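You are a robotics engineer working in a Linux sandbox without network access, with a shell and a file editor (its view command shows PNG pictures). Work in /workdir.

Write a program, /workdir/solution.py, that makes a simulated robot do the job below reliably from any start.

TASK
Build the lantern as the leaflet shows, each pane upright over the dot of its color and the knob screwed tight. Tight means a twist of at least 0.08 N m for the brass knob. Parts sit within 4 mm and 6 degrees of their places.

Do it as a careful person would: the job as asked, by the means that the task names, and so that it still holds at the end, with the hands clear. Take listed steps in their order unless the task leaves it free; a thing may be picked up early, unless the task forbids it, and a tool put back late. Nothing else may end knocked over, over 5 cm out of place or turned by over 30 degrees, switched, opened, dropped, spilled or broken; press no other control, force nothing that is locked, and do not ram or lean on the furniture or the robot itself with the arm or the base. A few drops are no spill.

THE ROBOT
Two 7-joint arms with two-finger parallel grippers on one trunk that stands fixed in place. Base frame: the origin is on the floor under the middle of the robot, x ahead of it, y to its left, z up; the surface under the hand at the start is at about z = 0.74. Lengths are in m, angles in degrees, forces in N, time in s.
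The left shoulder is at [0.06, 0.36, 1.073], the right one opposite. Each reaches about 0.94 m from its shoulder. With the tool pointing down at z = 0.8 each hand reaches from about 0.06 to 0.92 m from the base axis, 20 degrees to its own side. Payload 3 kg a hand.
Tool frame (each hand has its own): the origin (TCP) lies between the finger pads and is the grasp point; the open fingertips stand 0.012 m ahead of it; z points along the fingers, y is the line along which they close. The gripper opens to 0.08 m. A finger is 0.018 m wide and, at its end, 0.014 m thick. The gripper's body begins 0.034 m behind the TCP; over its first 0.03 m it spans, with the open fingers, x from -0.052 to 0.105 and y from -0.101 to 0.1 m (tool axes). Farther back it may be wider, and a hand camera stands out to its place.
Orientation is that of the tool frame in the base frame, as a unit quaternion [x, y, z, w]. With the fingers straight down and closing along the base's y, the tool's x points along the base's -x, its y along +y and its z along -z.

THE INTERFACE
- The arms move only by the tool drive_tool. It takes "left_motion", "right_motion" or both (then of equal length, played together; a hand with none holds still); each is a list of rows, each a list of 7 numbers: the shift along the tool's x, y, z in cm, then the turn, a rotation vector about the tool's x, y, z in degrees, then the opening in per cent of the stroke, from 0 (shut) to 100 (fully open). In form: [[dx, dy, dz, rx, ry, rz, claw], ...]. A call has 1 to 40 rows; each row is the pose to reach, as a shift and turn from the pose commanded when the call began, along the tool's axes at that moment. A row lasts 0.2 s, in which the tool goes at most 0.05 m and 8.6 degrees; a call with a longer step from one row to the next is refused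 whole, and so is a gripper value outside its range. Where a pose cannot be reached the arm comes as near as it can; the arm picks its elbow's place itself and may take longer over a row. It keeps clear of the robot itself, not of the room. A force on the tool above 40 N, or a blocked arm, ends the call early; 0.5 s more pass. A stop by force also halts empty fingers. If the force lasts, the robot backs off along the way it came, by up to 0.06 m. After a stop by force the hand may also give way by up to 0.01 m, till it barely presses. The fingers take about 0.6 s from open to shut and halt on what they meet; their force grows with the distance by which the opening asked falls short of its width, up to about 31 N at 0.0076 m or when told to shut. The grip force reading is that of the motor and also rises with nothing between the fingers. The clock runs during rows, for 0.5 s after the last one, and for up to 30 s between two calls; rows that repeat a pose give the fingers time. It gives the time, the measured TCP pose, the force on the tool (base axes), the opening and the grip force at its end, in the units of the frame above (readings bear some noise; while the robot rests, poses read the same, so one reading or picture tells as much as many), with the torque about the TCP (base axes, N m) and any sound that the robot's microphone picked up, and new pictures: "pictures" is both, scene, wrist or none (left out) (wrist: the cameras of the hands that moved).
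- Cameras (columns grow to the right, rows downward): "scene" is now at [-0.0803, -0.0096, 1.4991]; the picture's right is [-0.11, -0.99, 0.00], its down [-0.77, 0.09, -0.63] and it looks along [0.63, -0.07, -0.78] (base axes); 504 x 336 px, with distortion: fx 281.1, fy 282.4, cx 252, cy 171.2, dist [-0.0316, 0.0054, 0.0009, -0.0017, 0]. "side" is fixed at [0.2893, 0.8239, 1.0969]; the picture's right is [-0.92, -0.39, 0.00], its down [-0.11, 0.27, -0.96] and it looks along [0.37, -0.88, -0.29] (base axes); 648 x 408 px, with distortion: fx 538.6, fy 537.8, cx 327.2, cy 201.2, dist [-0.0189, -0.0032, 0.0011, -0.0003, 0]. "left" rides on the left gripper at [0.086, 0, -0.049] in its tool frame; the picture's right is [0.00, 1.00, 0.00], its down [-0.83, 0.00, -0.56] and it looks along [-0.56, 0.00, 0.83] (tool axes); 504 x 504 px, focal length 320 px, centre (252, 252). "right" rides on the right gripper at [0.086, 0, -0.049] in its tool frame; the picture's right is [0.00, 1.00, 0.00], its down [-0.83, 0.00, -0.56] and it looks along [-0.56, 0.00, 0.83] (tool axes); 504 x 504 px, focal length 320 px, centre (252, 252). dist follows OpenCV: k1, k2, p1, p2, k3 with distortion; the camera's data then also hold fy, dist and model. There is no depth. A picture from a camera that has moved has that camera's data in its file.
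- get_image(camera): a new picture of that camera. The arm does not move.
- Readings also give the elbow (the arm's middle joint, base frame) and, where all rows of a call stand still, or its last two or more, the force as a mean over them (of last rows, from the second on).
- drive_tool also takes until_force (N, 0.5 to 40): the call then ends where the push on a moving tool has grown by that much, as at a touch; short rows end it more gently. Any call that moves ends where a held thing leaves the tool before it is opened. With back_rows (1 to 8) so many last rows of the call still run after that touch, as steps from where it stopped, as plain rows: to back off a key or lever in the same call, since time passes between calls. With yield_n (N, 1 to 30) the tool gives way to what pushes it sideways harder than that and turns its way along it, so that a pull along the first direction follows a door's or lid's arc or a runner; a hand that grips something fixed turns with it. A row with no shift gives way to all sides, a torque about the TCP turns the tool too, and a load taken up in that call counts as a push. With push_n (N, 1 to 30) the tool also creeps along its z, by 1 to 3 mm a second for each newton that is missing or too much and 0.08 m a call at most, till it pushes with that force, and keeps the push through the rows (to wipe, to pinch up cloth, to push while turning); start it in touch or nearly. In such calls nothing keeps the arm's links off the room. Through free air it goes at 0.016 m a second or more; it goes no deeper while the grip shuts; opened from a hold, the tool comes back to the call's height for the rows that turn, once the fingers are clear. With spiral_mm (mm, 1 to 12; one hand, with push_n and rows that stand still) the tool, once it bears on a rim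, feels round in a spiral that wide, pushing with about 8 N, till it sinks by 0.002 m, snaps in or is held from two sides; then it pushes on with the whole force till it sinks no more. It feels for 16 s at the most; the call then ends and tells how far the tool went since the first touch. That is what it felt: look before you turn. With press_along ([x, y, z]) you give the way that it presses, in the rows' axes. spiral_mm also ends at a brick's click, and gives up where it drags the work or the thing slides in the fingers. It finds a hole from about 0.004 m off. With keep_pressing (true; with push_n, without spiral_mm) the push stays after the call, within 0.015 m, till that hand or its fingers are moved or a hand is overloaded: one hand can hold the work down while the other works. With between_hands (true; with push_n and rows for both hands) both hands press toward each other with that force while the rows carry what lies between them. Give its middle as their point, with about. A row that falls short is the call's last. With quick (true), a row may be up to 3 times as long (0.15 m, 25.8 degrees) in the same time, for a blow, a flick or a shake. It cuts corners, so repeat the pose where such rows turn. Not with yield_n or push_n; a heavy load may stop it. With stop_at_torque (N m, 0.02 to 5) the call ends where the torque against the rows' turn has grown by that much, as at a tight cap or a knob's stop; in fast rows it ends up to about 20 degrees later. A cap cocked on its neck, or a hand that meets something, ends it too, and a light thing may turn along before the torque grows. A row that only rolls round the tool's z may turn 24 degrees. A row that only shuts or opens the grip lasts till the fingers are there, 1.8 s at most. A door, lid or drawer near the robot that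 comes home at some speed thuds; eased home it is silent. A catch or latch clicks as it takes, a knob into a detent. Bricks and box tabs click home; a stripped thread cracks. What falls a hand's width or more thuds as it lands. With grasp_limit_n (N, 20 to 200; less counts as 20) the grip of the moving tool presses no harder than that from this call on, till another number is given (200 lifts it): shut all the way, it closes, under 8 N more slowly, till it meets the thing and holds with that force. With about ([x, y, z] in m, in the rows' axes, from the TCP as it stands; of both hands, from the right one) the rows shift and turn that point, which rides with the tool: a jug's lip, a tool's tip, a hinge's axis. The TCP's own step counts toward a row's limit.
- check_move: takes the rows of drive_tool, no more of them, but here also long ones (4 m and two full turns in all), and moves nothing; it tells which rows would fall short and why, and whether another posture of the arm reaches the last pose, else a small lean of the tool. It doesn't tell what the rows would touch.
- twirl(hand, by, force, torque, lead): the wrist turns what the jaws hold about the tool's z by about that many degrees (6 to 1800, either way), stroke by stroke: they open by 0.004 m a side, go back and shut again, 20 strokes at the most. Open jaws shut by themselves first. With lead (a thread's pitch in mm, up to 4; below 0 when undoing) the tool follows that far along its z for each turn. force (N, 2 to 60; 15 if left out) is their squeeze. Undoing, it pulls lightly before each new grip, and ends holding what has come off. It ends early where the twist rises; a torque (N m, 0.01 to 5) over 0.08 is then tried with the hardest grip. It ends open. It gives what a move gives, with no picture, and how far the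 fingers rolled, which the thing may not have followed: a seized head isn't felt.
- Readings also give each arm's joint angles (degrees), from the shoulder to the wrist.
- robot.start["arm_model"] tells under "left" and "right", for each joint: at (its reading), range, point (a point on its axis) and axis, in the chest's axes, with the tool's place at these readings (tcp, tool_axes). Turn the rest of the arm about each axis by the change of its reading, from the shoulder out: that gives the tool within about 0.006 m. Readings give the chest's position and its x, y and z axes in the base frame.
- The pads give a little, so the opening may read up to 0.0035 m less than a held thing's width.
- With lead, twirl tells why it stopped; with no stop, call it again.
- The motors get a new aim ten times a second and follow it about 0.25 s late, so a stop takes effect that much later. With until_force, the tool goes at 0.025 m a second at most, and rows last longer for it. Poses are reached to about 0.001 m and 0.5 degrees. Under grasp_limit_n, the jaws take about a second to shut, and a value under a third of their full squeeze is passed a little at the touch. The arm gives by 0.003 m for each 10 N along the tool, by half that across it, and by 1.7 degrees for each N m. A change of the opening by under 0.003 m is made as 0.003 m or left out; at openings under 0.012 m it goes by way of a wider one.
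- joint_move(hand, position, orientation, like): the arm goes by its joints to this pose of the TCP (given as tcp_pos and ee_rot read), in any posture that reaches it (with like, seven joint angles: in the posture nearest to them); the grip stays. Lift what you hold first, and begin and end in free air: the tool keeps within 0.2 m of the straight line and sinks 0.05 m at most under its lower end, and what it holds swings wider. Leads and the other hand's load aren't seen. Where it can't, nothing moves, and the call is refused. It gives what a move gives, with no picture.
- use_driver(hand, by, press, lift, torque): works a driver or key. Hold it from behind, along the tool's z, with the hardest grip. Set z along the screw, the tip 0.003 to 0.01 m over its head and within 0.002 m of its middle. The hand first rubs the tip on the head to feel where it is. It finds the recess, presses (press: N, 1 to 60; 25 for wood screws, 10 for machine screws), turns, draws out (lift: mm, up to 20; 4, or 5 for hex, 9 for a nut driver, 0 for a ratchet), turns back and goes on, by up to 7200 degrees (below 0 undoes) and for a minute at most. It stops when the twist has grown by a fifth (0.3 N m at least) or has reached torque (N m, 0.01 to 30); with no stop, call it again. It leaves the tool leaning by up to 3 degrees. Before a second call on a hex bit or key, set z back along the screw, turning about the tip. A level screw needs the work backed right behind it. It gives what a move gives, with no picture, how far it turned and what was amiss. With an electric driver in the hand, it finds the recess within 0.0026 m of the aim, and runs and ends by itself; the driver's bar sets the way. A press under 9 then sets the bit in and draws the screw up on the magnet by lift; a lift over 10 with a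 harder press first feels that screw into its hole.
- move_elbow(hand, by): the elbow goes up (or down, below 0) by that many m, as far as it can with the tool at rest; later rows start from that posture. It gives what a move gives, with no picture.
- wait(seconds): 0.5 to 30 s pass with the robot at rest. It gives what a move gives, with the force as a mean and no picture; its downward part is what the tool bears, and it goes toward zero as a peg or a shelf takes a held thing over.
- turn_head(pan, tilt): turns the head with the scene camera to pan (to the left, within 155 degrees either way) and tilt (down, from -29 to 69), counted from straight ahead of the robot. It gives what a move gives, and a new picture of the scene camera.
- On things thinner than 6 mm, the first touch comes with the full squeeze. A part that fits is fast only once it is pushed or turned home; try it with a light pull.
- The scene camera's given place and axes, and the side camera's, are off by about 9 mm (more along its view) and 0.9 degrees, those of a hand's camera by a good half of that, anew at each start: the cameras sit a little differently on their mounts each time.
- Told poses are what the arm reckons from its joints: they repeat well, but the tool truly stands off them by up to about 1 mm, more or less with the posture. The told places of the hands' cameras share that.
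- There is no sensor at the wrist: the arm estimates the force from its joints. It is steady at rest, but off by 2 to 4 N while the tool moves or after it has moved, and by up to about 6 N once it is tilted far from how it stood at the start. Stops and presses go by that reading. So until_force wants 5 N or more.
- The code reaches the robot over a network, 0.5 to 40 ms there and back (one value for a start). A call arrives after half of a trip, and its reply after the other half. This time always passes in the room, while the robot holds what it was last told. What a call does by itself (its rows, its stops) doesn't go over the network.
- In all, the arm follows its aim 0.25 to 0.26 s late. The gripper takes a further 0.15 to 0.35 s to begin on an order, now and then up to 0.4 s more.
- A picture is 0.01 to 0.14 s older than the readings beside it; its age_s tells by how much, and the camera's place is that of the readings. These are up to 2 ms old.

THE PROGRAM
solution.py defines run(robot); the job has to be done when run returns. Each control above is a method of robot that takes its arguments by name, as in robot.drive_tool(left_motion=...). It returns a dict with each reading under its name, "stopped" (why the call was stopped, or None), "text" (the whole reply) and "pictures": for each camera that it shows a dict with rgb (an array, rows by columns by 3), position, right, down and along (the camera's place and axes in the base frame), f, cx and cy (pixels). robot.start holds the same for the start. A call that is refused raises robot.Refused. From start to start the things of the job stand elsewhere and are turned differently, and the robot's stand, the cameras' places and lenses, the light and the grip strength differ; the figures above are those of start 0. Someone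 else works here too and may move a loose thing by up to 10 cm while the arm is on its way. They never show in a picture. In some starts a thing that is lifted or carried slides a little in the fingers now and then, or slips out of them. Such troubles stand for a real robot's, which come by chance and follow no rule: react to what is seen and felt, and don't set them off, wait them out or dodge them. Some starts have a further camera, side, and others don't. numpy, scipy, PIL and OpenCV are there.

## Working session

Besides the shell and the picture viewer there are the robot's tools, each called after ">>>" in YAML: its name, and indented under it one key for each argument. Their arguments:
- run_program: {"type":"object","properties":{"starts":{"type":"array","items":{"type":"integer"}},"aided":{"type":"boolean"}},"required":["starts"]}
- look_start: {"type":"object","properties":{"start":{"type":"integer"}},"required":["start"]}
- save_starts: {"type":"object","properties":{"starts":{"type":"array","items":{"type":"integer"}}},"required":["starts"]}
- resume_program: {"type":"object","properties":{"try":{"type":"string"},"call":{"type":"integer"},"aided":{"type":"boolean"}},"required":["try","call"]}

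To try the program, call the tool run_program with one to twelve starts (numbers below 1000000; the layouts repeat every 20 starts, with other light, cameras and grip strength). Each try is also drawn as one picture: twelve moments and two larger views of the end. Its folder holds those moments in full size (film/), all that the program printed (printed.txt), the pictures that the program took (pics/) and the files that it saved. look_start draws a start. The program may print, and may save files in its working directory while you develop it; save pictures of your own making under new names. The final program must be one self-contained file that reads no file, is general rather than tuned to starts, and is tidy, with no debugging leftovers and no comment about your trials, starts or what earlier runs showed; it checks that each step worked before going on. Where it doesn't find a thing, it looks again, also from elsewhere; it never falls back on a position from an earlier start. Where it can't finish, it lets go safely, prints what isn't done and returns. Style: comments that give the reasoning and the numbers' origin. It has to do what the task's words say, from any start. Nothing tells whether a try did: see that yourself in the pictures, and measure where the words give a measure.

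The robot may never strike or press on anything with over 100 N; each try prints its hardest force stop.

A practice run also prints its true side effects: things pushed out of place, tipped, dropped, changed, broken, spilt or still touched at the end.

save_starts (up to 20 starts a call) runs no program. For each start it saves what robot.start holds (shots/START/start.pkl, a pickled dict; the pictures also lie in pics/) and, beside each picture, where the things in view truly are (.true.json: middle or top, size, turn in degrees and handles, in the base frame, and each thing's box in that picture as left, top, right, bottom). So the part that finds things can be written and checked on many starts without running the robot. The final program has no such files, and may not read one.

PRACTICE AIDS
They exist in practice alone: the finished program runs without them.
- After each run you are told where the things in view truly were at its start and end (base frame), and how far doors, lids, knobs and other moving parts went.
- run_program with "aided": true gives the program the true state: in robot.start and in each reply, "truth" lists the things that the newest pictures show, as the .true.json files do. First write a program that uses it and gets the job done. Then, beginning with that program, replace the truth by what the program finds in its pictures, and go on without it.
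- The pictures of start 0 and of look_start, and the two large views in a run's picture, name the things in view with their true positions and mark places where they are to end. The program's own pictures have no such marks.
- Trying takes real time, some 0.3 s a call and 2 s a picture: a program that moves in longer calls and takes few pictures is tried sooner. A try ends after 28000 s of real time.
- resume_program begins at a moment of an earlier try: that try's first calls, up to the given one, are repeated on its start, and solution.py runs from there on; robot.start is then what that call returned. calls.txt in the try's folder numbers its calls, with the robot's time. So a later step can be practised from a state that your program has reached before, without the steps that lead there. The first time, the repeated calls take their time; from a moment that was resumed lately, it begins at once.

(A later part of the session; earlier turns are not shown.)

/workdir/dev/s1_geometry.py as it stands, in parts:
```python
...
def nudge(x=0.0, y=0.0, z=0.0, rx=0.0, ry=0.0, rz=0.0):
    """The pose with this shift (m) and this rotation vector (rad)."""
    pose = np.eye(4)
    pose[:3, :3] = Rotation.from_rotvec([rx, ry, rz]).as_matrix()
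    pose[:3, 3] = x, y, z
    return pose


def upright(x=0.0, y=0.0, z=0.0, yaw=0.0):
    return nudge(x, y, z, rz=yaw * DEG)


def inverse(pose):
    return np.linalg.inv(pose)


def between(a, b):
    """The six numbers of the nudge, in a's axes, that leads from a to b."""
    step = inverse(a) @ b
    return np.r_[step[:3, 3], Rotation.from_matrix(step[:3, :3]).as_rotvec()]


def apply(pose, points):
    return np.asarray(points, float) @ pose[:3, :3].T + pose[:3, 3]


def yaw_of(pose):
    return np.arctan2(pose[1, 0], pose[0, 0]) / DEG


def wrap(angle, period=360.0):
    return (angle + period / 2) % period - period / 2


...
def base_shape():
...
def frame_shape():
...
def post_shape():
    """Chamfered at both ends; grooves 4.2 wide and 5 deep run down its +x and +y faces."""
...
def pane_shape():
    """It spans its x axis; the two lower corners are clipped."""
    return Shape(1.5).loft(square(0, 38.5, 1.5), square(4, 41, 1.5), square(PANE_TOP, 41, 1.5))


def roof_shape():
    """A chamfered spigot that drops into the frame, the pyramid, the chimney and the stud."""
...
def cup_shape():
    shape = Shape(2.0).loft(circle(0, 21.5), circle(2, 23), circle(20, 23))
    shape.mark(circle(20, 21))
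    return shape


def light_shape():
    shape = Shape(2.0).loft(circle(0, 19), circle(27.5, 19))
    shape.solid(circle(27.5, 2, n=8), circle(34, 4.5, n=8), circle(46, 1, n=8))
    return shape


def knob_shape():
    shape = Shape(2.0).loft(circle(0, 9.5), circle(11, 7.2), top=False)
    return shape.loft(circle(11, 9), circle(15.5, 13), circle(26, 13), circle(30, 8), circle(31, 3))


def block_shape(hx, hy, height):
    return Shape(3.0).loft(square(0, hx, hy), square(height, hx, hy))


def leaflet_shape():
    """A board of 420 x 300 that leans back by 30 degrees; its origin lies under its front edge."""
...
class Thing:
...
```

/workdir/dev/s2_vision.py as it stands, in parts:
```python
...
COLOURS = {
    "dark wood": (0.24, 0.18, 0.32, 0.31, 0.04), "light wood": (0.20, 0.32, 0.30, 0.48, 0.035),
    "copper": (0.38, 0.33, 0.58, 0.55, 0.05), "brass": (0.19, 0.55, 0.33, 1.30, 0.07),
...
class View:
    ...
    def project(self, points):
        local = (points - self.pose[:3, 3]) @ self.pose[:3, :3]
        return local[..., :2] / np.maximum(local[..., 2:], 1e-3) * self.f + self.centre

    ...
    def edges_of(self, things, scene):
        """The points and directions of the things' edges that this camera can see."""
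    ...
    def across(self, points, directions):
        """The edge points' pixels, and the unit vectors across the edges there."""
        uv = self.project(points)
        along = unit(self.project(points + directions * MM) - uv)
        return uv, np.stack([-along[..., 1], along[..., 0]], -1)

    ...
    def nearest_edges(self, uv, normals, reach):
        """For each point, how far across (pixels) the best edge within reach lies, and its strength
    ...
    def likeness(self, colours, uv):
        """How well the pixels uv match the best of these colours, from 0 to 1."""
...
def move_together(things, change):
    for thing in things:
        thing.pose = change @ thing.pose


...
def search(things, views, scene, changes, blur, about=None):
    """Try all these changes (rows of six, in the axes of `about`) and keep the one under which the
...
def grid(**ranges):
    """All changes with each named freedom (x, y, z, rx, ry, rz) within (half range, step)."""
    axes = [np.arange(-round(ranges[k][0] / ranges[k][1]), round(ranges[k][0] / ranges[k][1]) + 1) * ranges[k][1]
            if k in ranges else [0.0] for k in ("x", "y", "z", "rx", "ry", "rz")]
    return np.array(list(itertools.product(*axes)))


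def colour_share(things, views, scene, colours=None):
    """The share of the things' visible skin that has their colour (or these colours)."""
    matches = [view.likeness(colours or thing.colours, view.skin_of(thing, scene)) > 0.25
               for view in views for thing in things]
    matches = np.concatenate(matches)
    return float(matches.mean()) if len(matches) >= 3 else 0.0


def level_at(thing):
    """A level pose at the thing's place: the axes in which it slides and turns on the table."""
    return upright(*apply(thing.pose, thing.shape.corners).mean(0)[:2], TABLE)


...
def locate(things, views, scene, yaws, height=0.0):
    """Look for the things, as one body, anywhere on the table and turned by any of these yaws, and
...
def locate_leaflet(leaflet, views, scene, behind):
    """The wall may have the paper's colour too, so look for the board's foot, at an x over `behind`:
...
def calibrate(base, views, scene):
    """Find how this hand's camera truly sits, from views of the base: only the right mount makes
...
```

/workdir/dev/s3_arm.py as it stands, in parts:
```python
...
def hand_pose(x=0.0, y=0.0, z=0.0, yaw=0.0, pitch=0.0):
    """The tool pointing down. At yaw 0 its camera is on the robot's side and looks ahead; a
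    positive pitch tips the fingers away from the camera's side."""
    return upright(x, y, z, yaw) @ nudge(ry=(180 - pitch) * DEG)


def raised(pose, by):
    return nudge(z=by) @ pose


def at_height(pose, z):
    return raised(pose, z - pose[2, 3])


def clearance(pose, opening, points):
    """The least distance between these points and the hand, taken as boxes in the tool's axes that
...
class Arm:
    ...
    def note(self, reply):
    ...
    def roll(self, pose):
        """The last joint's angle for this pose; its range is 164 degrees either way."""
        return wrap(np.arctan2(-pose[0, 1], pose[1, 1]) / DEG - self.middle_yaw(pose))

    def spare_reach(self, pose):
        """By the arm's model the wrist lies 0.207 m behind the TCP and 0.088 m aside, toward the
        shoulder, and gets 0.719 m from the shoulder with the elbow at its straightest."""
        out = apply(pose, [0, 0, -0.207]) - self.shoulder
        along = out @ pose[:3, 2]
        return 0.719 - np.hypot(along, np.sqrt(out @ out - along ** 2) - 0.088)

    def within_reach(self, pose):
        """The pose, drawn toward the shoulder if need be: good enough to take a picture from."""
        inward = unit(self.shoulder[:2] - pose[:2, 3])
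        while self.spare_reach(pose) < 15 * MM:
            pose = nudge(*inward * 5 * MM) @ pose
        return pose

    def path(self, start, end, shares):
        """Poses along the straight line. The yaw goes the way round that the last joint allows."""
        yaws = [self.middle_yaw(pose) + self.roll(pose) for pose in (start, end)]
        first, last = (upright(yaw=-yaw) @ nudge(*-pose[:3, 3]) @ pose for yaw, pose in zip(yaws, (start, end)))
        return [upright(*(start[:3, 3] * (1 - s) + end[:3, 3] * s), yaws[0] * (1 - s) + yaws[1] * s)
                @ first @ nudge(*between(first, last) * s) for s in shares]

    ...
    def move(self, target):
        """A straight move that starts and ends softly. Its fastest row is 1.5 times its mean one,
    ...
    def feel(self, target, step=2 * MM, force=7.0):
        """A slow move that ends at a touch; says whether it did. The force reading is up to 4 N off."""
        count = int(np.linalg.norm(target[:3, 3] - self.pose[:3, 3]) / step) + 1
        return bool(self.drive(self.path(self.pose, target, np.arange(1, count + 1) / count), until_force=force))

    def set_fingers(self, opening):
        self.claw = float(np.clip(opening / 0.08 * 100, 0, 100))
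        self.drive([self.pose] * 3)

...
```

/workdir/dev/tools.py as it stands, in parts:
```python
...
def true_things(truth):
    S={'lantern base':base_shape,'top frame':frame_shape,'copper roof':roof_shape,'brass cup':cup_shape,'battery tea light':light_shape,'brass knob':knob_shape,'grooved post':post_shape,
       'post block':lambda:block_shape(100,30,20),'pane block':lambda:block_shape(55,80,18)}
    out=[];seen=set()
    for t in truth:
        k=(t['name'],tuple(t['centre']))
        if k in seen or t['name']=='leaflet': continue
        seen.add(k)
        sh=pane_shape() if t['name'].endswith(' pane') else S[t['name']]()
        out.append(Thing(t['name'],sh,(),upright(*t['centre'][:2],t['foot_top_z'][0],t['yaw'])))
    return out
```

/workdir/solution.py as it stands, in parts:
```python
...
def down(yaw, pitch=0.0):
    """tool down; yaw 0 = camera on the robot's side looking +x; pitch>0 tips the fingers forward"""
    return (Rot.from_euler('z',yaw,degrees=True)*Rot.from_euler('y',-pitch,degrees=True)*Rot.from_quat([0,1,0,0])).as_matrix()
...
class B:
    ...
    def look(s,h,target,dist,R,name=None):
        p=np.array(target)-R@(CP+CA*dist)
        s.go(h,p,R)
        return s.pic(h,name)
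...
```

```bash
cd /workdir && cat > dev/s4_job.py <<'E'


# ----------------------------------------------------------------------------------------------
# The job
# ----------------------------------------------------------------------------------------------

# Heights of the parts' undersides over the table in the finished lantern (mm).
CUP_Z, LIGHT_Z, POST_Z, FRAME_Z, ROOF_Z, KNOB_Z = 18.0, 20.0, 9.0, 126.0, 136.0, 188.5
QUARTERS, HALVES, ALL_ROUND = range(0, 360, 90), (0, 180), range(0, 360, 15)
FOUND = 0.25        # the least quality at which a thing counts as seen


class Trouble(Exception):
    """A step that cannot be finished."""


class Part(Thing):
    """A thing to set in. The fingers close on `width`, from `opening`, at a height of `grip` and
    `aside` of its middle. It may be turned by any of `turns`, and it can first touch `entry` over
    its seat. All in mm."""

    def __init__(self, name, shape, colours, width, opening, grip, turns, entry, aside=0.0, pose=None):
        super().__init__(name, shape, colours, pose)
        self.width, self.opening, self.entry = width * MM, opening * MM, entry * MM
        self.grips = [upright(yaw=yaw) @ hand_pose(0, side * MM, grip * MM) for yaw in turns for side in {aside, -aside}]
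        self.seat = None


def top_of(thing):
    return apply(thing.pose, thing.shape.corners)[:, 2].max()


def points_of(things):
    return np.vstack([apply(t.pose, np.vstack([t.shape.edges[::2, :3], t.shape.skin[:, :3], t.shape.corners])) for t in things])


def best_order(scores):
    """For each row the column that it gets, when no column is used twice."""
    return max(itertools.permutations(range(len(scores))), key=lambda order: sum(row[k] for row, k in zip(scores, order)))


class Job:
    def __init__(self, robot):
        self.robot = robot
        self.arms = self.left, self.right = Arm(robot, "left"), Arm(robot, "right")
        self.base = Thing("base", base_shape(), ["dark wood"])
        self.leaflet = Thing("leaflet", leaflet_shape(), ["paper"])
        self.cup = Part("cup", cup_shape(), ["brass"], 46, 62, 20, ALL_ROUND, BASE_TOP - CUP_Z)
        self.light = Part("tea light", light_shape(), ["white"], 38, 54, 32, ALL_ROUND, CUP_Z + 20 - LIGHT_Z)
        self.frame = Part("top frame", frame_shape(), ["dark wood"], 31, 47, 14, QUARTERS, POST_Z + POST_TOP - FRAME_Z, aside=48.5)
        self.roof = Part("roof", roof_shape(), ["copper"], 30, 46, 47, QUARTERS, 8)
        self.knob = Part("knob", knob_shape(), ["brass"], 26, 42, 22, ALL_ROUND, 9.5)
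        # Posts and panes stand in blocks, 5 mm over the table.
        self.posts = [Part("post", post_shape(), ["light wood"], 18, 34, 113, QUARTERS, BASE_TOP - POST_Z,
                           pose=upright(x * MM, 0, TABLE + 5 * MM)) for x in (-75, -25, 25, 75)]
        self.panes = [Part("pane", pane_shape(), PANE_COLOURS, 3, 18, 92, HALVES, POST_Z + POST_TOP - BASE_TOP,
                           pose=upright(0, y * MM, TABLE + 5 * MM)) for y in (-60, -20, 20, 60)]
        # A group is what moves as one body when it is pushed about; its first thing is on the table.
        self.lantern = [self.base]
        self.post_group = [Thing("post block", block_shape(100, 30, 20), ["light wood"]), *self.posts]
        self.pane_group = [Thing("pane block", block_shape(55, 80, 18), ["light wood"]), *self.panes]
        self.groups = [self.lantern, self.post_group, self.pane_group,
                       [self.frame], [self.roof], [self.cup], [self.light], [self.knob]]
        self.scene = []         # the things whose places are known
        self.active = None      # the arm that is out over the table

    # ---- Getting about

    def park(self, arm):
        self.travel(arm, hand_pose(0.42, 0.42 * arm.side, 1.12))
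        self.active = None

    def travel(self, arm, target):
        """Up, across and down: 25 mm over all that stands on the table, and clear of the leaflet."""
        if self.active not in (arm, None):
            self.park(self.active)
        self.active = arm
        standing = [top_of(thing) for thing in self.scene if thing not in (arm.held, self.leaflet)]
        hang = 12 * MM if not arm.held else max(12 * MM, apply(arm.hold, arm.held.shape.corners)[:, 2].max())
        floor = max(standing + [TABLE + (5 + POST_TOP) * MM]) + hang + 25 * MM
        board = points_of([self.leaflet])
        for z in np.arange(floor, 1.1, 0.01) if floor < 1.1 else [floor]:
            start, end = (at_height(pose, max(pose[2, 3], z)) for pose in (arm.pose, target))
            if self.leaflet not in self.scene or all(clearance(pose, 0.08, board) > 15 * MM
                                                     for pose in arm.path(start, end, np.linspace(0, 1, 20))):
                break
        for pose in (start, end, target):
            if np.abs(between(arm.pose, pose)).max() > 1 * MM and arm.move(pose):
                raise Trouble(f"the {arm.name} arm was stopped on its way")

    def look_from(self, arm, x, y, z, yaw=0.0):
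        """A picture with the camera there, looking steeply down."""
        turned = hand_pose(x, y, z, yaw, pitch=-15)
        self.travel(arm, arm.within_reach(turned @ nudge(*-CAMERA[:3, 3])))
        return arm.look()

    def look_at(self, arm, point, distance, yaw, pitch=0.0):
        turned = hand_pose(*point, yaw, pitch)
        self.travel(arm, arm.within_reach(turned @ nudge(*-apply(CAMERA, [0, 0, distance]))))
        return arm.look()

    # ---- Finding things

    def group_of(self, thing):
        return next(group for group in self.groups if thing in group)

    def search_for(self, group, views, height=0.0):
        """Try to find the group in these views."""
        is_round = group[0] in (self.cup, self.light, self.knob)
        period = 90 if len(group) == 1 else 180
        if locate(group, views, self.scene, [0] if is_round else range(-period // 2, period // 2, 10), height) < FOUND:
            return False
        self.scene += [thing for thing in group if thing not in self.scene]
        return True

    def survey(self):
        """Look the table over, calibrate each hand's camera on the base, then find all things."""
        views = []
        for arm in self.arms:
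            arm.move(at_height(arm.pose, 1.12))
            views.append(self.look_from(arm, 0.38, 0.31 * arm.side, 1.2))
            self.park(arm)
        for arm in reversed(self.arms):
            views.append(self.look_from(arm, 0.46, 0.06 * arm.side, 1.2))
            if not self.search_for(self.lantern, views[-1:], 10 * MM):
                raise Trouble("the base was not found")
            if self.leaflet not in self.scene:
                locate_leaflet(self.leaflet, views[-1:], self.scene, self.base.at[0])
                self.scene.append(self.leaflet)
            top = self.base.at + BASE_TOP * MM * UP
            close = [self.look_at(arm, top + [0, aside, 0], 0.26, yaw * arm.side, pitch)
                     for aside, yaw, pitch in ((0.07, 0, -15), (-0.07, 0, -15), (0, 50, 0), (0, -80, 0))]
            if calibrate(self.base, close, []) > 3 * MM:
                raise Trouble(f"the {arm.name} camera could not be calibrated")
        locate_leaflet(self.leaflet, views, self.scene, self.base.at[0])
        for group in self.groups[1:]:
            if not self.search_for(group, views):
                raise Trouble(f"the {group[0].name} was not found")
        dots = np.c_[SIDES * DOT, np.full(4, BASE_TOP)] * MM
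        scores = [sum(view.likeness([colour], view.project(apply(self.base.pose, dots))) for view in close) for colour in PANE_COLOURS]
        self.dots = dict(zip(PANE_COLOURS, best_order(scores)))
        scores = [[colour_share([pane], views, self.scene, [colour]) for colour in PANE_COLOURS] for pane in self.panes]
        for pane, k in zip(self.panes, best_order(scores)):
            pane.colours, pane.name = [PANE_COLOURS[k]], PANE_COLOURS[k] + " pane"

    def track(self, group, views):
        """Bring a group's pose up to date from close views. Says whether it is still there."""
        move_together(group, nudge(z=TABLE - group[0].at[2]))
        turns = group[0] not in (self.cup, self.light, self.knob)
        search(group, views, self.scene, grid(x=(6 * MM, 1.5 * MM), y=(6 * MM, 1.5 * MM), rz=(2 * DEG * turns, DEG)), 1.5, level_at(group[0]))
        quality = fit(group, views, self.scene, [3 * MM, 3 * MM, 1 * MM, 0, 0, 3 * DEG * turns], about=level_at(group[0]))
        return quality * colour_share(group, views, self.scene) > FOUND

    def find_again(self, arm, group):
        """Somebody has moved the group, by 0.1 m at most. Look from above, from more and more sides."""
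        x, y, _ = group[0].at
        views = []
        for dx, dy in ((-0.12, 0), (-0.1, 0.12), (-0.1, -0.12), (-0.25, 0)):
            views.append(self.look_from(arm, max(x + dx, 0.28), y + dy, 1.15))
            if self.search_for(group, views):
                return
        raise Trouble(f"the {group[0].name} was not found again")

    def read_grooves(self):
        """Turn each post's model till its grooves lie where the pictures show them."""
        arm, block = self.left, self.post_group[0]
        views = [self.look_at(arm, [*block.at[:2], TABLE + 0.11], 0.2, yaw_of(block.pose) + turn, -10)
                 for turn in (wrap(90 - yaw_of(block.pose), 180) - yaw_of(block.pose) * 0 + k for k in (0,))]
        return views

    def turn_post(self, post, views):
        """Turn the post's model till its grooves lie where the views show them."""
        stood, scores = post.pose, []
        for yaw in QUARTERS:
            post.pose, score = stood @ upright(yaw=yaw), 0.0
            for view in views:
                offset, strength = view.nearest_edges(*view.across(*view.edges_of([post], self.scene)), 1.5)
                score += (strength * (np.abs(offset) < 1.2) - 0.4).sum()
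            scores.append(score)
        post.pose = stood @ upright(yaw=QUARTERS[np.argmax(scores)])
        return np.argmax(scores)

    # ---- Planning

    def plan(self, part, seats):
        """The arm, grip and seat that leave the most room (m, up to 15 mm) both where the part is
        taken and where it is set in. Gives that room first."""
        others = [thing for thing in self.scene if thing is not part]
        around_part, around_seat = points_of(others), points_of([t for t in others if t not in self.lantern])
        carried = max(top_of(t) for t in others if t is not self.leaflet) + 25 * MM

        def room(arm, pose, grip, points):
            # The arm must reach there at carrying height too, and keep 15 degrees off its last joint's end.
            limits = min(arm.spare_reach(pose), arm.spare_reach(at_height(pose, carried + grip[2, 3])), (149 - abs(arm.roll(pose))) * MM)
            return min(limits, clearance(pose, part.opening, points) if limits > 0 else 0, 15 * MM) - abs(arm.roll(pose)) * 0.01 * MM

        best = (-np.inf,)
        for arm, grip in itertools.product(self.arms, part.grips):
            taking = room(arm, part.pose @ grip, grip, around_part)
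            for seat in seats if taking > best[0] else []:
                both = min(taking, room(arm, self.base.pose @ seat @ grip, grip, around_seat))
                if both > best[0]:
                    best = both, arm, grip, seat
        return best

    # ---- Taking a part

    def take(self, arm, part, grip):
        """Says whether the part is now in the hand."""
        group = self.group_of(part)
        arm.set_fingers(part.opening)
        self.travel(arm, raised(part.pose @ grip, 0.09))
        clear = top_of(part) - (part.pose @ grip)[2, 3] + (12 + 6) * MM
        for lift in (clear + 0.02, clear):
            views = [arm.look()]
            if not self.track(group, views):
                self.find_again(arm, group)
                return False
            if len(group) > 1:
                fit([part], views, self.scene, [0.5 * MM, 0.5 * MM, 0, DEG, DEG, 2 * DEG])
            if part in self.posts and self.turn_post(part, views):
                return False
            arm.move(raised(part.pose @ grip, lift))
        touched = arm.feel(part.pose @ grip, 4 * MM)
        if not touched:
            arm.set_fingers(0)
        if touched or abs(arm.width - part.width) > 2.5 * MM:
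            arm.set_fingers(part.opening)
            arm.move(raised(arm.pose, 0.06))
            return False
        arm.held, arm.hold = part, inverse(arm.pose) @ part.pose
        group.remove(part)
        return True

    # ---- Setting it in

    def check_hold(self, arm, view):
        """Measure how the part lies between the fingers; it can only slide in their plane."""
        part = arm.held
        turns = part not in (self.cup, self.light, self.knob)
        quality = fit([part], [view], self.scene, [2 * MM, 1 * MM, 1 * MM, 0.5 * DEG, 1.5 * DEG, DEG * turns], (4, 3, 2, 1.5), view.tool)
        arm.hold = inverse(view.tool) @ part.pose
        return quality

    def goal_of(self, part, seat, view=None):
        """Where the part belongs. Posts lean a little in their sockets, so what rests on them goes
        by their tops, each measured by itself."""
        goal = self.base.pose @ seat
        if part in self.panes:
            guides = sorted(self.posts, key=lambda post: np.linalg.norm(post.at - goal[:3, 3]))[:2]
        else:
            guides = {self.light: [self.cup], self.frame: self.posts, self.roof: [self.frame], self.knob: [self.roof]}.get(part, [])
        if not guides or not view:
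            return goal
        ideal, real = [], []
        for guide in guides:
            leans = guide in self.posts
            fit([guide], [view], self.scene, [0.5 * MM, 0.5 * MM, 0, DEG * leans, DEG * leans, DEG * (guide is not self.cup)])
            top = guide.shape.corners[:, 2].max() * UP
            ideal.append(complex(*apply(self.base.pose @ guide.seat, top)[:2]))
            real.append(complex(*apply(guide.pose, top)[:2]))
        turn = np.angle(np.vdot(ideal - np.mean(ideal), real - np.mean(real)) + 1e-12)
        old, new = np.mean(ideal), np.mean(real)
        return upright(new.real, new.imag, yaw=turn / DEG) @ nudge(-old.real, -old.imag) @ goal

    def line_up(self, arm, seat):
        """Bring the held part to 1.5 mm over its way in. Part and lantern are measured in the same
        picture, so the errors of arm and camera cancel. Each correction goes with a step down,
        since the arm ignores a change under a millimetre."""
        part = arm.held
        self.travel(arm, raised(self.goal_of(part, seat), part.entry + 0.035) @ inverse(arm.hold))
        for gap in (15 * MM, 5 * MM, 1.5 * MM):
            view = arm.look()
            self.check_hold(arm, view)
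            if not self.track(self.lantern, [view]):
                raise Trouble("the lantern is not where it was")
            goal = self.goal_of(part, seat, view)
            arm.move(raised(goal, part.entry + gap) @ inverse(arm.hold))
        return goal

    def put(self, arm, seat):
        part = arm.held
        for attempt in range(3):
            goal = self.line_up(arm, seat)
            arm.feel(raised(goal, -12 * MM) @ inverse(arm.hold))
            short = part.at[2] - goal[2, 3]
            if short < part.entry - 4 * MM:
                break
            arm.move(raised(arm.pose, 0.02))
        else:
            raise Trouble(f"the {part.name} does not go in")
        if part is self.knob:
            self.screw(arm)
        arm.held = None
        arm.set_fingers(part.opening)
        part.seat = inverse(self.base.pose) @ at_height(self.base.pose @ seat, part.at[2])
        self.lantern.append(part)
        arm.move(raised(arm.pose, 0.06))
        view = arm.look()
        self.track(self.lantern, [view])
        fit([part], [view], self.scene, [2 * MM, 2 * MM, 2 * MM, DEG, DEG, DEG])

    def screw(self, arm):
        reply = arm.note(self.robot.twirl(hand=arm.name, by=1800, torque=0.12, lead=1.0))
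        print(reply["text"])

    def install(self, choose):
        for attempt in range(5):
            part, seats = choose()
            room, arm, grip, seat = self.plan(part, seats)
            if room < -2 * MM:
                raise Trouble(f"no hand can bring the {part.name} to its place")
            if self.take(arm, part, grip):
                return self.put(arm, seat)
        raise Trouble(f"the {part.name} could not be picked up")

    def next_post(self):
        """The socket that is hardest to serve comes first, while all posts are still to be had."""
        seats = [upright(z=POST_Z * MM, yaw=yaw) @ nudge(-SOCKET * MM, -SOCKET * MM) for yaw in QUARTERS]
        taken = [post.seat[:2, 3] for post in self.posts if post in self.lantern]
        free = [seat for seat in seats if all(np.linalg.norm(seat[:2, 3] - place) > 0.02 for place in taken)]
        loose = [post for post in self.posts if post not in self.lantern]
        offers = [max(((self.plan(post, [seat])[0], post, seat) for post in loose), key=lambda offer: offer[0]) for seat in free]
        _, post, seat = min(offers, key=lambda offer: offer[0])
        return post, [seat]

    def build(self):
        def centred(z, turns):
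            return [upright(z=z * MM, yaw=yaw) for yaw in turns]

        self.survey()
        self.install(lambda: (self.cup, centred(CUP_Z, ALL_ROUND)))
        self.install(lambda: (self.light, centred(LIGHT_Z, ALL_ROUND)))
        block = self.post_group[0]
        views = [self.look_at(self.left, [*block.at[:2], TABLE + 0.11], 0.2, yaw, -10) for yaw in (-30, 30)]
        self.track(self.post_group, views)
        for post in self.posts:
            fit([post], views, self.scene, [0.5 * MM, 0.5 * MM, 0, DEG, DEG, 2 * DEG])
            self.turn_post(post, views)
        for _ in self.posts:
            self.install(self.next_post)
        for pane in self.panes:
            side = upright(z=BASE_TOP * MM, yaw=90 * self.dots[pane.colours[0]]) @ upright(SOCKET * MM, yaw=90)
            self.install(lambda: (pane, [side @ upright(yaw=yaw) for yaw in HALVES]))
        self.install(lambda: (self.frame, centred(FRAME_Z, QUARTERS)))
        self.install(lambda: (self.roof, centred(ROOF_Z, QUARTERS)))
        self.install(lambda: (self.knob, centred(KNOB_Z, ALL_ROUND)))
        self.park(self.active)


def run(robot):
    job = Job(robot)
    try:
        job.build()
    except Trouble as trouble:
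        print("Not finished:", trouble)
E
python - <<'E'
s=open('/workdir/dev/s4_job.py').read()
a=s.index("    def read_grooves"); b=s.index("    def turn_post")
open('/workdir/dev/s4_job.py','w').write(s[:a]+s[b:])
E
cat > dev/dbg.py <<'E'


# ---- development only: log and record
import pickle as _pk, traceback as _tb
_LOG=[]; _REC=[]; _JOB=[None]; _T=[0.0]
def _log(*a): _LOG.append('%6.1f #%d '%(_T[0],len(_REC)-1)+' '.join(str(x) for x in a))
def _f(v,n=1): return '['+' '.join('%.*f'%(n,x) for x in v)+']'
def _six(b): return _f(b[:3]*1000)+_f(b[3:]/DEG,2)
def _wrap(owner,name,after,before=None):
    fn=owner[name] if isinstance(owner,dict) else getattr(owner,name)
    def w(*a,**k):
        pre=before(*a,**k) if before else None
        r=fn(*a,**k); after(r,pre,*a,**k); return r
    if isinstance(owner,dict): owner[name]=w
    else: setattr(owner,name,w)
def _snap():
    j=_JOB[0]
    if _REC and j: _REC[-1]['scene']=[(t.name,t.pose.copy()) for t in j.scene]; _REC[-1]['mount']=[a.camera.mount for a in j.arms if a.name==_REC[-1]['h']][0]
def _note(r,pre,arm,reply):
    _T[0]=reply['t']; arm.reply=reply
_wrap(Arm,'note',_note)
def _look(v,pre,arm):
    _REC.append(dict(h=arm.name,told=v.told,jpg=cv2.imencode('.png',v.rgb[...,::-1].astype(np.uint8))[1],width=arm.width,grey=arm.camera.grey,mount=arm.camera.mount,
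        before=[(t.name,t.pose.copy()) for t in _JOB[0].scene],held=arm.held and arm.held.name,t=_T[0]))
    _REC[-1]['open']=True
_wrap(Arm,'look',_look)
def _predrive(arm,*a,**k):
    if _REC and _REC[-1].pop('open',False): _snap()
def _drive(r,pre,arm,poses,**k):
    e=between(poses[-1],arm.pose)
    if r or np.abs(e[:3]).max()>.0025 or k: _log(' ',arm.name,'feel' if k else 'MOVE',(r or '')[:110].replace('the force on the tool changed by as much as was asked; the commanded pose now lies on the row','touch'),'err',_six(e),'F',arm.reply[arm.name+'_contact_force'],'w',arm.width,
        ('%s z %.1f'%(arm.held.name,(arm.held.at[2]-_JOB[0].base.at[2])*1000)) if arm.held else '')
    snd=[l for l in arm.reply['text'].split('\n') if 'sound' in l.lower() or 'heard' in l.lower()]
    if snd: _log('  SOUND',snd)
_wrap(Arm,'drive',_drive,_predrive)
_wrap(Arm,'set_fingers',lambda r,p,arm,o:_log('  fingers',o,arm.width,arm.reply[arm.name+'_gripper_force']) if o==0 else None)
_wrap(globals(),'fit',lambda r,p,th,*a,**k:_log('    fit',th[0].name,len(th),'%.2f'%r,_six(between(p,th[0].pose))) if not _QUIET else None,lambda th,*a,**k:th[0].pose)
_QUIET=[]
_wrap(globals(),'locate',lambda r,p,th,*a,**k:(_QUIET.pop(),_log('  locate',th[0].name,'%.2f'%r,_f(th[0].at,3),'%.0f'%yaw_of(th[0].pose))),lambda *a,**k:_QUIET.append(1))
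_wrap(globals(),'calibrate',lambda r,p,b,v,s:(_QUIET.pop(),_log('calibrate %.1f'%(r*1000),_six(between(np.eye(4),v[0].camera.mount)))),lambda *a,**k:_QUIET.append(1))
_wrap(Job,'track',lambda r,p,j,g,v:_log('   track',g[0].name,r,'colour %.2f'%colour_share(g,v,j.scene),_six(between(p,g[0].pose))),lambda j,g,v:g[0].pose)
_wrap(Job,'turn_post',lambda r,p,*a:_log('   turn_post',r))
_wrap(Job,'take',lambda r,p,j,arm,part,grip:_log(' took',r,_six(between(np.eye(4),grip@arm.hold)) if r else ''),lambda j,arm,part,grip:_log('TAKE',part.name,arm.name,'roll %.0f'%arm.roll(part.pose@grip),_f(part.at,3)))
_wrap(Job,'check_hold',lambda r,p,j,arm,v:_log('   hold',r,_six(between(p,arm.hold)),'w',arm.width),lambda j,arm,v:arm.hold)
_wrap(Job,'goal_of',lambda r,p,j,part,seat,view=None:_log('   goal off nominal',_six(between(j.base.pose@seat,r)),'part off goal',_six(between(r,part.pose))) if view else None)
_wrap(Job,'put',lambda r,p,j,arm,seat:_log(' PUT',p.name,_six(between(j.base.pose@seat,p.pose))),lambda j,arm,seat:arm.held)
_wrap(Job,'__init__',lambda r,p,j,robot:_JOB.__setitem__(0,j))
_run=run
def run(robot):
    try: _run(robot)
    except Exception: print(_tb.format_exc()[-900:])
    _snap(); open('log.txt','w').write('\n'.join(_LOG)+'\n'); _pk.dump(_REC,open('rec.pkl','wb'))
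E
cat > dev/build.sh <<'E'
#!/bin/bash
# build.sh [final]
cd /workdir; cat dev/s[0-9]_*.py > solution.py
[ "$1" = final ] || cat dev/dbg.py >> solution.py
python -c "import ast;ast.parse(open('/workdir/solution.py').read())" && wc -l solution.py
E
chmod +x dev/build.sh; dev/build.sh
cat > /tmp/p.py <<'E'
exec(open('/workdir/dev/tools.py').read())
import json
class R: pass
for s in map(int,sys.argv[1:]) if sys.argv[1:] else range(20):
    T={}
    for f in glob.glob(f'/workdir/shots/{s}/pics/*.true.json'):
        for t in json.load(open(f))['things']: T[t['name']]=t
    if 'post block' not in T: T['post block']=dict(centre=[.64,.3],yaw=-90)
    r=R(); r.start=pickle.load(open(f'/workdir/shots/{s}/start.pkl','rb')); j=Job(r)
    for g,n in zip(j.groups,('lantern base','post block','pane block','top frame','copper roof','brass cup','battery tea light','brass knob')):
        move_together(g,upright(*T[n]['centre'][:2],0,T[n]['yaw'])); j.scene+=g
    L={1:(.80,.16,0),2:(.67,.06,5),3:(.83,.07,15),5:(.81,.11,-12),7:(.84,-.07,-1),10:(.88,-.1,10),13:(.82,-.08,-2),17:(.79,.05,5)}.get(s,(j.base.at[0]+.14,j.base.at[1],0))
    j.leaflet.pose=upright(L[0],L[1],TABLE,L[2]); j.scene.append(j.leaflet)
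    out=[];t0=time.time()
    def inst(choose):
        part,seats=choose(); room,arm,grip,seat=j.plan(part,seats); out.append('%s%.0f'%(arm.name[0].upper(),room*1000))
        j.group_of(part).remove(part); j.lantern.append(part); part.seat=seat; part.pose=j.base.pose@seat
    c=lambda z,t:[upright(z=z*MM,yaw=y) for y in t]
    inst(lambda:(j.cup,c(CUP_Z,ALL_ROUND))); inst(lambda:(j.light,c(LIGHT_Z,ALL_ROUND))); out.append('|')
    for _ in range(4): inst(j.next_post)
    out.append('|')
    for k,p in enumerate(j.panes):
        side=upright(z=BASE_TOP*MM,yaw=90*k)@upright(SOCKET*MM,yaw=90); inst(lambda:(p,[side@upright(yaw=y) for y in HALVES]))
    out.append('|')
    inst(lambda:(j.frame,c(FRAME_Z,QUARTERS))); inst(lambda:(j.roof,c(ROOF_Z,QUARTERS))); inst(lambda:(j.knob,c(KNOB_Z,ALL_ROUND)))
    print(s,*out,'%.1fs'%(time.time()-t0))
E
python /tmp/p.py
```

```text
1126 solution.py
0 L15 L15 | L14 L14 L14 L15 | R5 R5 R5 R15 | L15 R15 R15 1.2s
1 L15 R15 | L-2 L14 L14 L15 | R5 R5 R5 L14 | L15 R15 R15 1.6s
2 L15 R15 | L14 R14 R14 L15 | R5 R5 R5 R15 | L15 R15 R15 1.6s
3 L15 L15 | L5 L12 L14 L15 | R5 R5 R5 R14 | L15 R15 R15 1.1s
4 R15 L15 | L13 R14 L15 R15 | L5 L5 R4 R-4 | L15 R15 L15 1.8s
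5 L15 L15 | L-42 L3 L14 L15 | R4 R4 R4 R14 | R15 R15 R15 1.8s
6 L15 L15 | L14 L14 L14 L15 | R4 R4 R4 R15 | L15 L15 R14 1.4s
7 L15 L15 | R-2 L7 L14 L15 | R4 R4 R4 R14 | R15 R15 R15 1.4s
8 L15 L15 | L12 L7 L14 L15 | L5 L5 R4 R14 | R15 R15 R14 1.8s
9 L15 R15 | L14 L14 L5 L14 | L5 L5 L5 L14 | R15 R15 R6 1.2s
10 R15 R15 | L1 L14 L14 L15 | R5 R5 R5 R15 | R15 R15 L15 1.7s
11 L15 R-10 | L14 L9 L14 L15 | R4 R4 R-6 R-9 | R15 R15 L8 1.4s
12 L15 L-5 | L-9 L-13 R-14 R-18 | R5 L5 L5 L-16 | L15 R15 R-2 1.8s
13 L15 R15 | L-7 L14 L14 L14 | R4 R4 R4 R14 | L15 R15 R13 1.8s
14 L15 R15 | R14 R14 L14 L15 | L4 L4 L4 R14 | L15 R15 R15 1.1s
15 L15 R15 | L14 R14 L14 L14 | R4 R4 R4 R15 | R15 L15 L7 2.2s
16 L15 R15 | L-2 L14 L-2 L-7 | R5 R5 R5 R13 | L15 R15 L15 1.6s
17 L15 R15 | L0 L14 L14 L15 | R5 R5 R5 R15 | R15 R15 R12 1.5s
18 R15 R15 | R-6 L14 L14 L15 | L5 R4 R4 R15 | L15 R15 R15 1.4s
19 R15 R15 | L14 L2 L-6 L15 | L5 R5 R5 R7 | L15 L15 R13 1.7s
```

```bash
cd /workdir && python - <<'E'
s=open('dev/s4_job.py').read()
s=s.replace('''`aside` of its middle. It may be turned by any of `turns`, and it can first touch `entry` over
    its seat. All in mm."""

    def __init__(self, name, shape, colours, width, opening, grip, turns, entry, aside=0.0, pose=None):''','''`aside` of its middle. It may be turned by any of `turns`, and it can first touch `entry` over
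    its seat. All in mm. A hand that leans by one of `pitches` reaches farther."""

    def __init__(self, name, shape, colours, width, opening, grip, turns, entry, aside=0.0, pitches=(0,), pose=None):''')
s=s.replace('''        self.grips = [upright(yaw=yaw) @ hand_pose(0, side * MM, grip * MM) for yaw in turns for side in {aside, -aside}]''','''        self.grips = [upright(yaw=yaw) @ hand_pose(0, side * MM, grip * MM, pitch=pitch)
                      for pitch in pitches for yaw in turns for side in {aside, -aside}]''')
s=s.replace("                           pose=upright(x * MM","                           pitches=(0, 12, 24, -12), pose=upright(x * MM")
s=s.replace("                           pose=upright(0, y * MM","                           pitches=(0, -12), pose=upright(0, y * MM")
s=s.replace("hang = 12 * MM if not arm.held else max(12 * MM, apply(arm.hold, arm.held.shape.corners)[:, 2].max())",
"hang = max(12 * MM, arm.pose[2, 3] - apply(arm.held.pose, arm.held.shape.corners)[:, 2].min() if arm.held else 0)")
s=s.replace("points_of([t for t in others if t not in self.lantern])","points_of([t for t in others if t in self.posts or t not in self.lantern])")
s=s.replace('''            limits = min(arm.spare_reach(pose), arm.spare_reach(at_height(pose, carried + grip[2, 3])), (149 - abs(arm.roll(pose))) * MM)
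            return min(limits, clearance(pose, part.opening, points) if limits > 0 else 0, 15 * MM) - abs(arm.roll(pose)) * 0.01 * MM
''','''            reach, roll = min(arm.spare_reach(pose), arm.spare_reach(at_height(pose, carried + grip[2, 3]))), abs(arm.roll(pose))
            least = min(reach, (149 - roll) * MM, 15 * MM)
            if least > 0:
                least = min(least, clearance(pose, part.opening, points))
            # Where the room is the same, an upright hand near its shoulder with a straight wrist is best.
            return least - 15 * MM * abs(grip[2, 0]) + 0.02 * min(reach, 0.1) - 0.01 * MM * roll
''')
open('dev/s4_job.py','w').write(s)
E
dev/build.sh; python /tmp/p.py 0 1 3 5 7 10 13 17 18 19
```

```text
1131 solution.py
0 L17 L17 | L16 L16 L16 L17 | R7 R7 R7 R17 | L17 R17 R17 2.7s
1 L17 R17 | L0 L16 L16 L17 | R7 R7 R7 R16 | L17 R17 R17 2.3s
3 L17 L17 | L7 L14 L16 L17 | R7 R7 R7 R16 | L17 R17 R17 1.9s
5 R17 R17 | R4 L12 L15 L17 | R6 R6 R6 R16 | R16 R17 R17 3.9s
7 R17 R17 | L4 R12 L15 L16 | R6 R6 R6 R16 | R17 R17 R17 3.6s
10 R17 R17 | L3 L15 L16 L17 | R7 R7 R7 R17 | L17 R17 R17 2.9s
13 L16 R17 | L12 L15 L15 L16 | R6 R6 R6 R16 | L17 R17 R15 2.5s
17 L17 L17 | L2 L16 L16 L17 | R7 R7 R7 R17 | L17 R17 R14 2.2s
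18 R16 R16 | L6 L15 L16 L17 | R6 R6 R6 R15 | L17 R16 R16 3.6s
19 L17 R17 | L16 L13 L0 L17 | R7 R7 R7 R9 | L17 R17 R15 2.4s
```

>>> run_program:
  starts: [0,2]

```text
start 0: the program ran to its end; ended at 143 s after 113 calls; force stops 0; side effects: lantern cup is still touched; picture: runs/008_start0/film.png
truly, at the start (base frame, m): lantern base middle [0.643, 0.018, 0.752], turned -62.0 degrees; brass cup middle [0.412, -0.093, 0.75], turned 155.0 degrees; battery tea light middle [0.493, 0.027, 0.763], turned -83.0 degrees; grooved post middle [0.65, 0.375, 0.807], turned -108.0 degrees; grooved post middle [0.634, 0.327, 0.807], turned 162.0 degrees; grooved post middle [0.619, 0.28, 0.807], turned -108.0 degrees; grooved post middle [0.603, 0.232, 0.807], turned 162.0 degrees; red heart pane middle [0.625, -0.19, 0.794], turned -118.0 degrees; yellow star pane middle [0.554, -0.152, 0.794], turned -118.0 degrees; green fir pane middle [0.66, -0.209, 0.794], turned -118.0 degrees; blue flower pane middle [0.589, -0.171, 0.794], turned -118.0 degrees; top frame middle [0.442, 0.209, 0.749], turned 10.0 degrees; copper roof middle [0.521, -0.434, 0.771], turned 78.0 degrees; brass knob middle [0.453, -0.338, 0.755], turned -110.0 degrees; post block middle [0.627, 0.304, 0.75], turned -108.0 degrees; pane block middle [0.607, -0.181, 0.749], turned -118.0 degrees
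truly, at the end (base frame, m): lantern base middle [0.644, 0.019, 0.752], turned -62.0 degrees; brass cup middle [0.645, 0.02, 0.793], turned 153.0 degrees; battery tea light middle [0.493, 0.027, 0.763], turned -83.0 degrees; grooved post middle [0.65, 0.375, 0.807], turned -108.0 degrees; grooved post middle [0.634, 0.327, 0.807], turned 162.0 degrees; grooved post middle [0.619, 0.28, 0.807], turned -108.0 degrees; grooved post middle [0.603, 0.232, 0.807], turned 162.0 degrees; red heart pane middle [0.625, -0.19, 0.794], turned -118.0 degrees; yellow star pane middle [0.554, -0.152, 0.794], turned -118.0 degrees; green fir pane middle [0.66, -0.209, 0.794], turned -118.0 degrees; blue flower pane middle [0.589, -0.171, 0.794], turned -118.0 degrees; top frame middle [0.442, 0.209, 0.749], turned 10.0 degrees; copper roof middle [0.521, -0.434, 0.771], turned 78.0 degrees; brass knob middle [0.453, -0.338, 0.755], turned -110.0 degrees; pane block middle [0.607, -0.181, 0.749], turned -118.0 degrees; leaflet middle [0.879, -0.038, 0.873], turned -96.0 degrees
Not finished: the cup does not go in

start 2: the program ran to its end; ended at 134 s after 111 calls; force stops 0; side effects: lantern cup is still touched; picture: runs/008_start2/film.png
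truly, at the start (base frame, m): lantern base middle [0.457, -0.008, 0.752], turned 41.0 degrees; brass cup middle [0.292, 0.056, 0.75], turned -4.0 degrees; battery tea light middle [0.3, -0.025, 0.763], turned -176.0 degrees; grooved post middle [0.518, 0.341, 0.807], turned -91.0 degrees; grooved post middle [0.517, 0.291, 0.807], turned 179.0 degrees; grooved post middle [0.516, 0.241, 0.807], turned -91.0 degrees; grooved post middle [0.515, 0.191, 0.807], turned 179.0 degrees; red heart pane middle [0.508, -0.314, 0.794], turned -119.0 degrees; yellow star pane middle [0.438, -0.275, 0.794], turned -119.0 degrees; green fir pane middle [0.543, -0.333, 0.794], turned -119.0 degrees; blue flower pane middle [0.473, -0.295, 0.794], turned -119.0 degrees; top frame middle [0.354, 0.339, 0.749], turned -136.0 degrees; copper roof middle [0.415, -0.541, 0.771], turned 47.0 degrees; brass knob middle [0.303, -0.168, 0.755], turned -156.0 degrees; pane block middle [0.491, -0.304, 0.749], turned -119.0 degrees; post block middle [0.517, 0.266, 0.75], turned -91.0 degrees
truly, at the end (base frame, m): lantern base middle [0.457, -0.008, 0.752], turned 41.0 degrees; brass cup middle [0.457, -0.007, 0.791], turned 7.0 degrees; battery tea light middle [0.3, -0.025, 0.763], turned -176.0 degrees; grooved post middle [0.518, 0.341, 0.807], turned -91.0 degrees; grooved post middle [0.517, 0.291, 0.807], turned 179.0 degrees; grooved post middle [0.516, 0.241, 0.807], turned -91.0 degrees; grooved post middle [0.515, 0.191, 0.807], turned 179.0 degrees; red heart pane middle [0.508, -0.314, 0.794], turned -119.0 degrees; yellow star pane middle [0.438, -0.275, 0.794], turned -119.0 degrees; green fir pane middle [0.543, -0.333, 0.794], turned -119.0 degrees; blue flower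 pane middle [0.473, -0.295, 0.794], turned -119.0 degrees; top frame middle [0.354, 0.339, 0.749], turned -136.0 degrees; copper roof middle [0.415, -0.541, 0.771], turned 47.0 degrees; brass knob middle [0.303, -0.168, 0.755], turned -156.0 degrees; post block middle [0.517, 0.266, 0.75], turned -91.0 degrees; pane block middle [0.491, -0.304, 0.749], turned -119.0 degrees
Not finished: the cup does not go in
```

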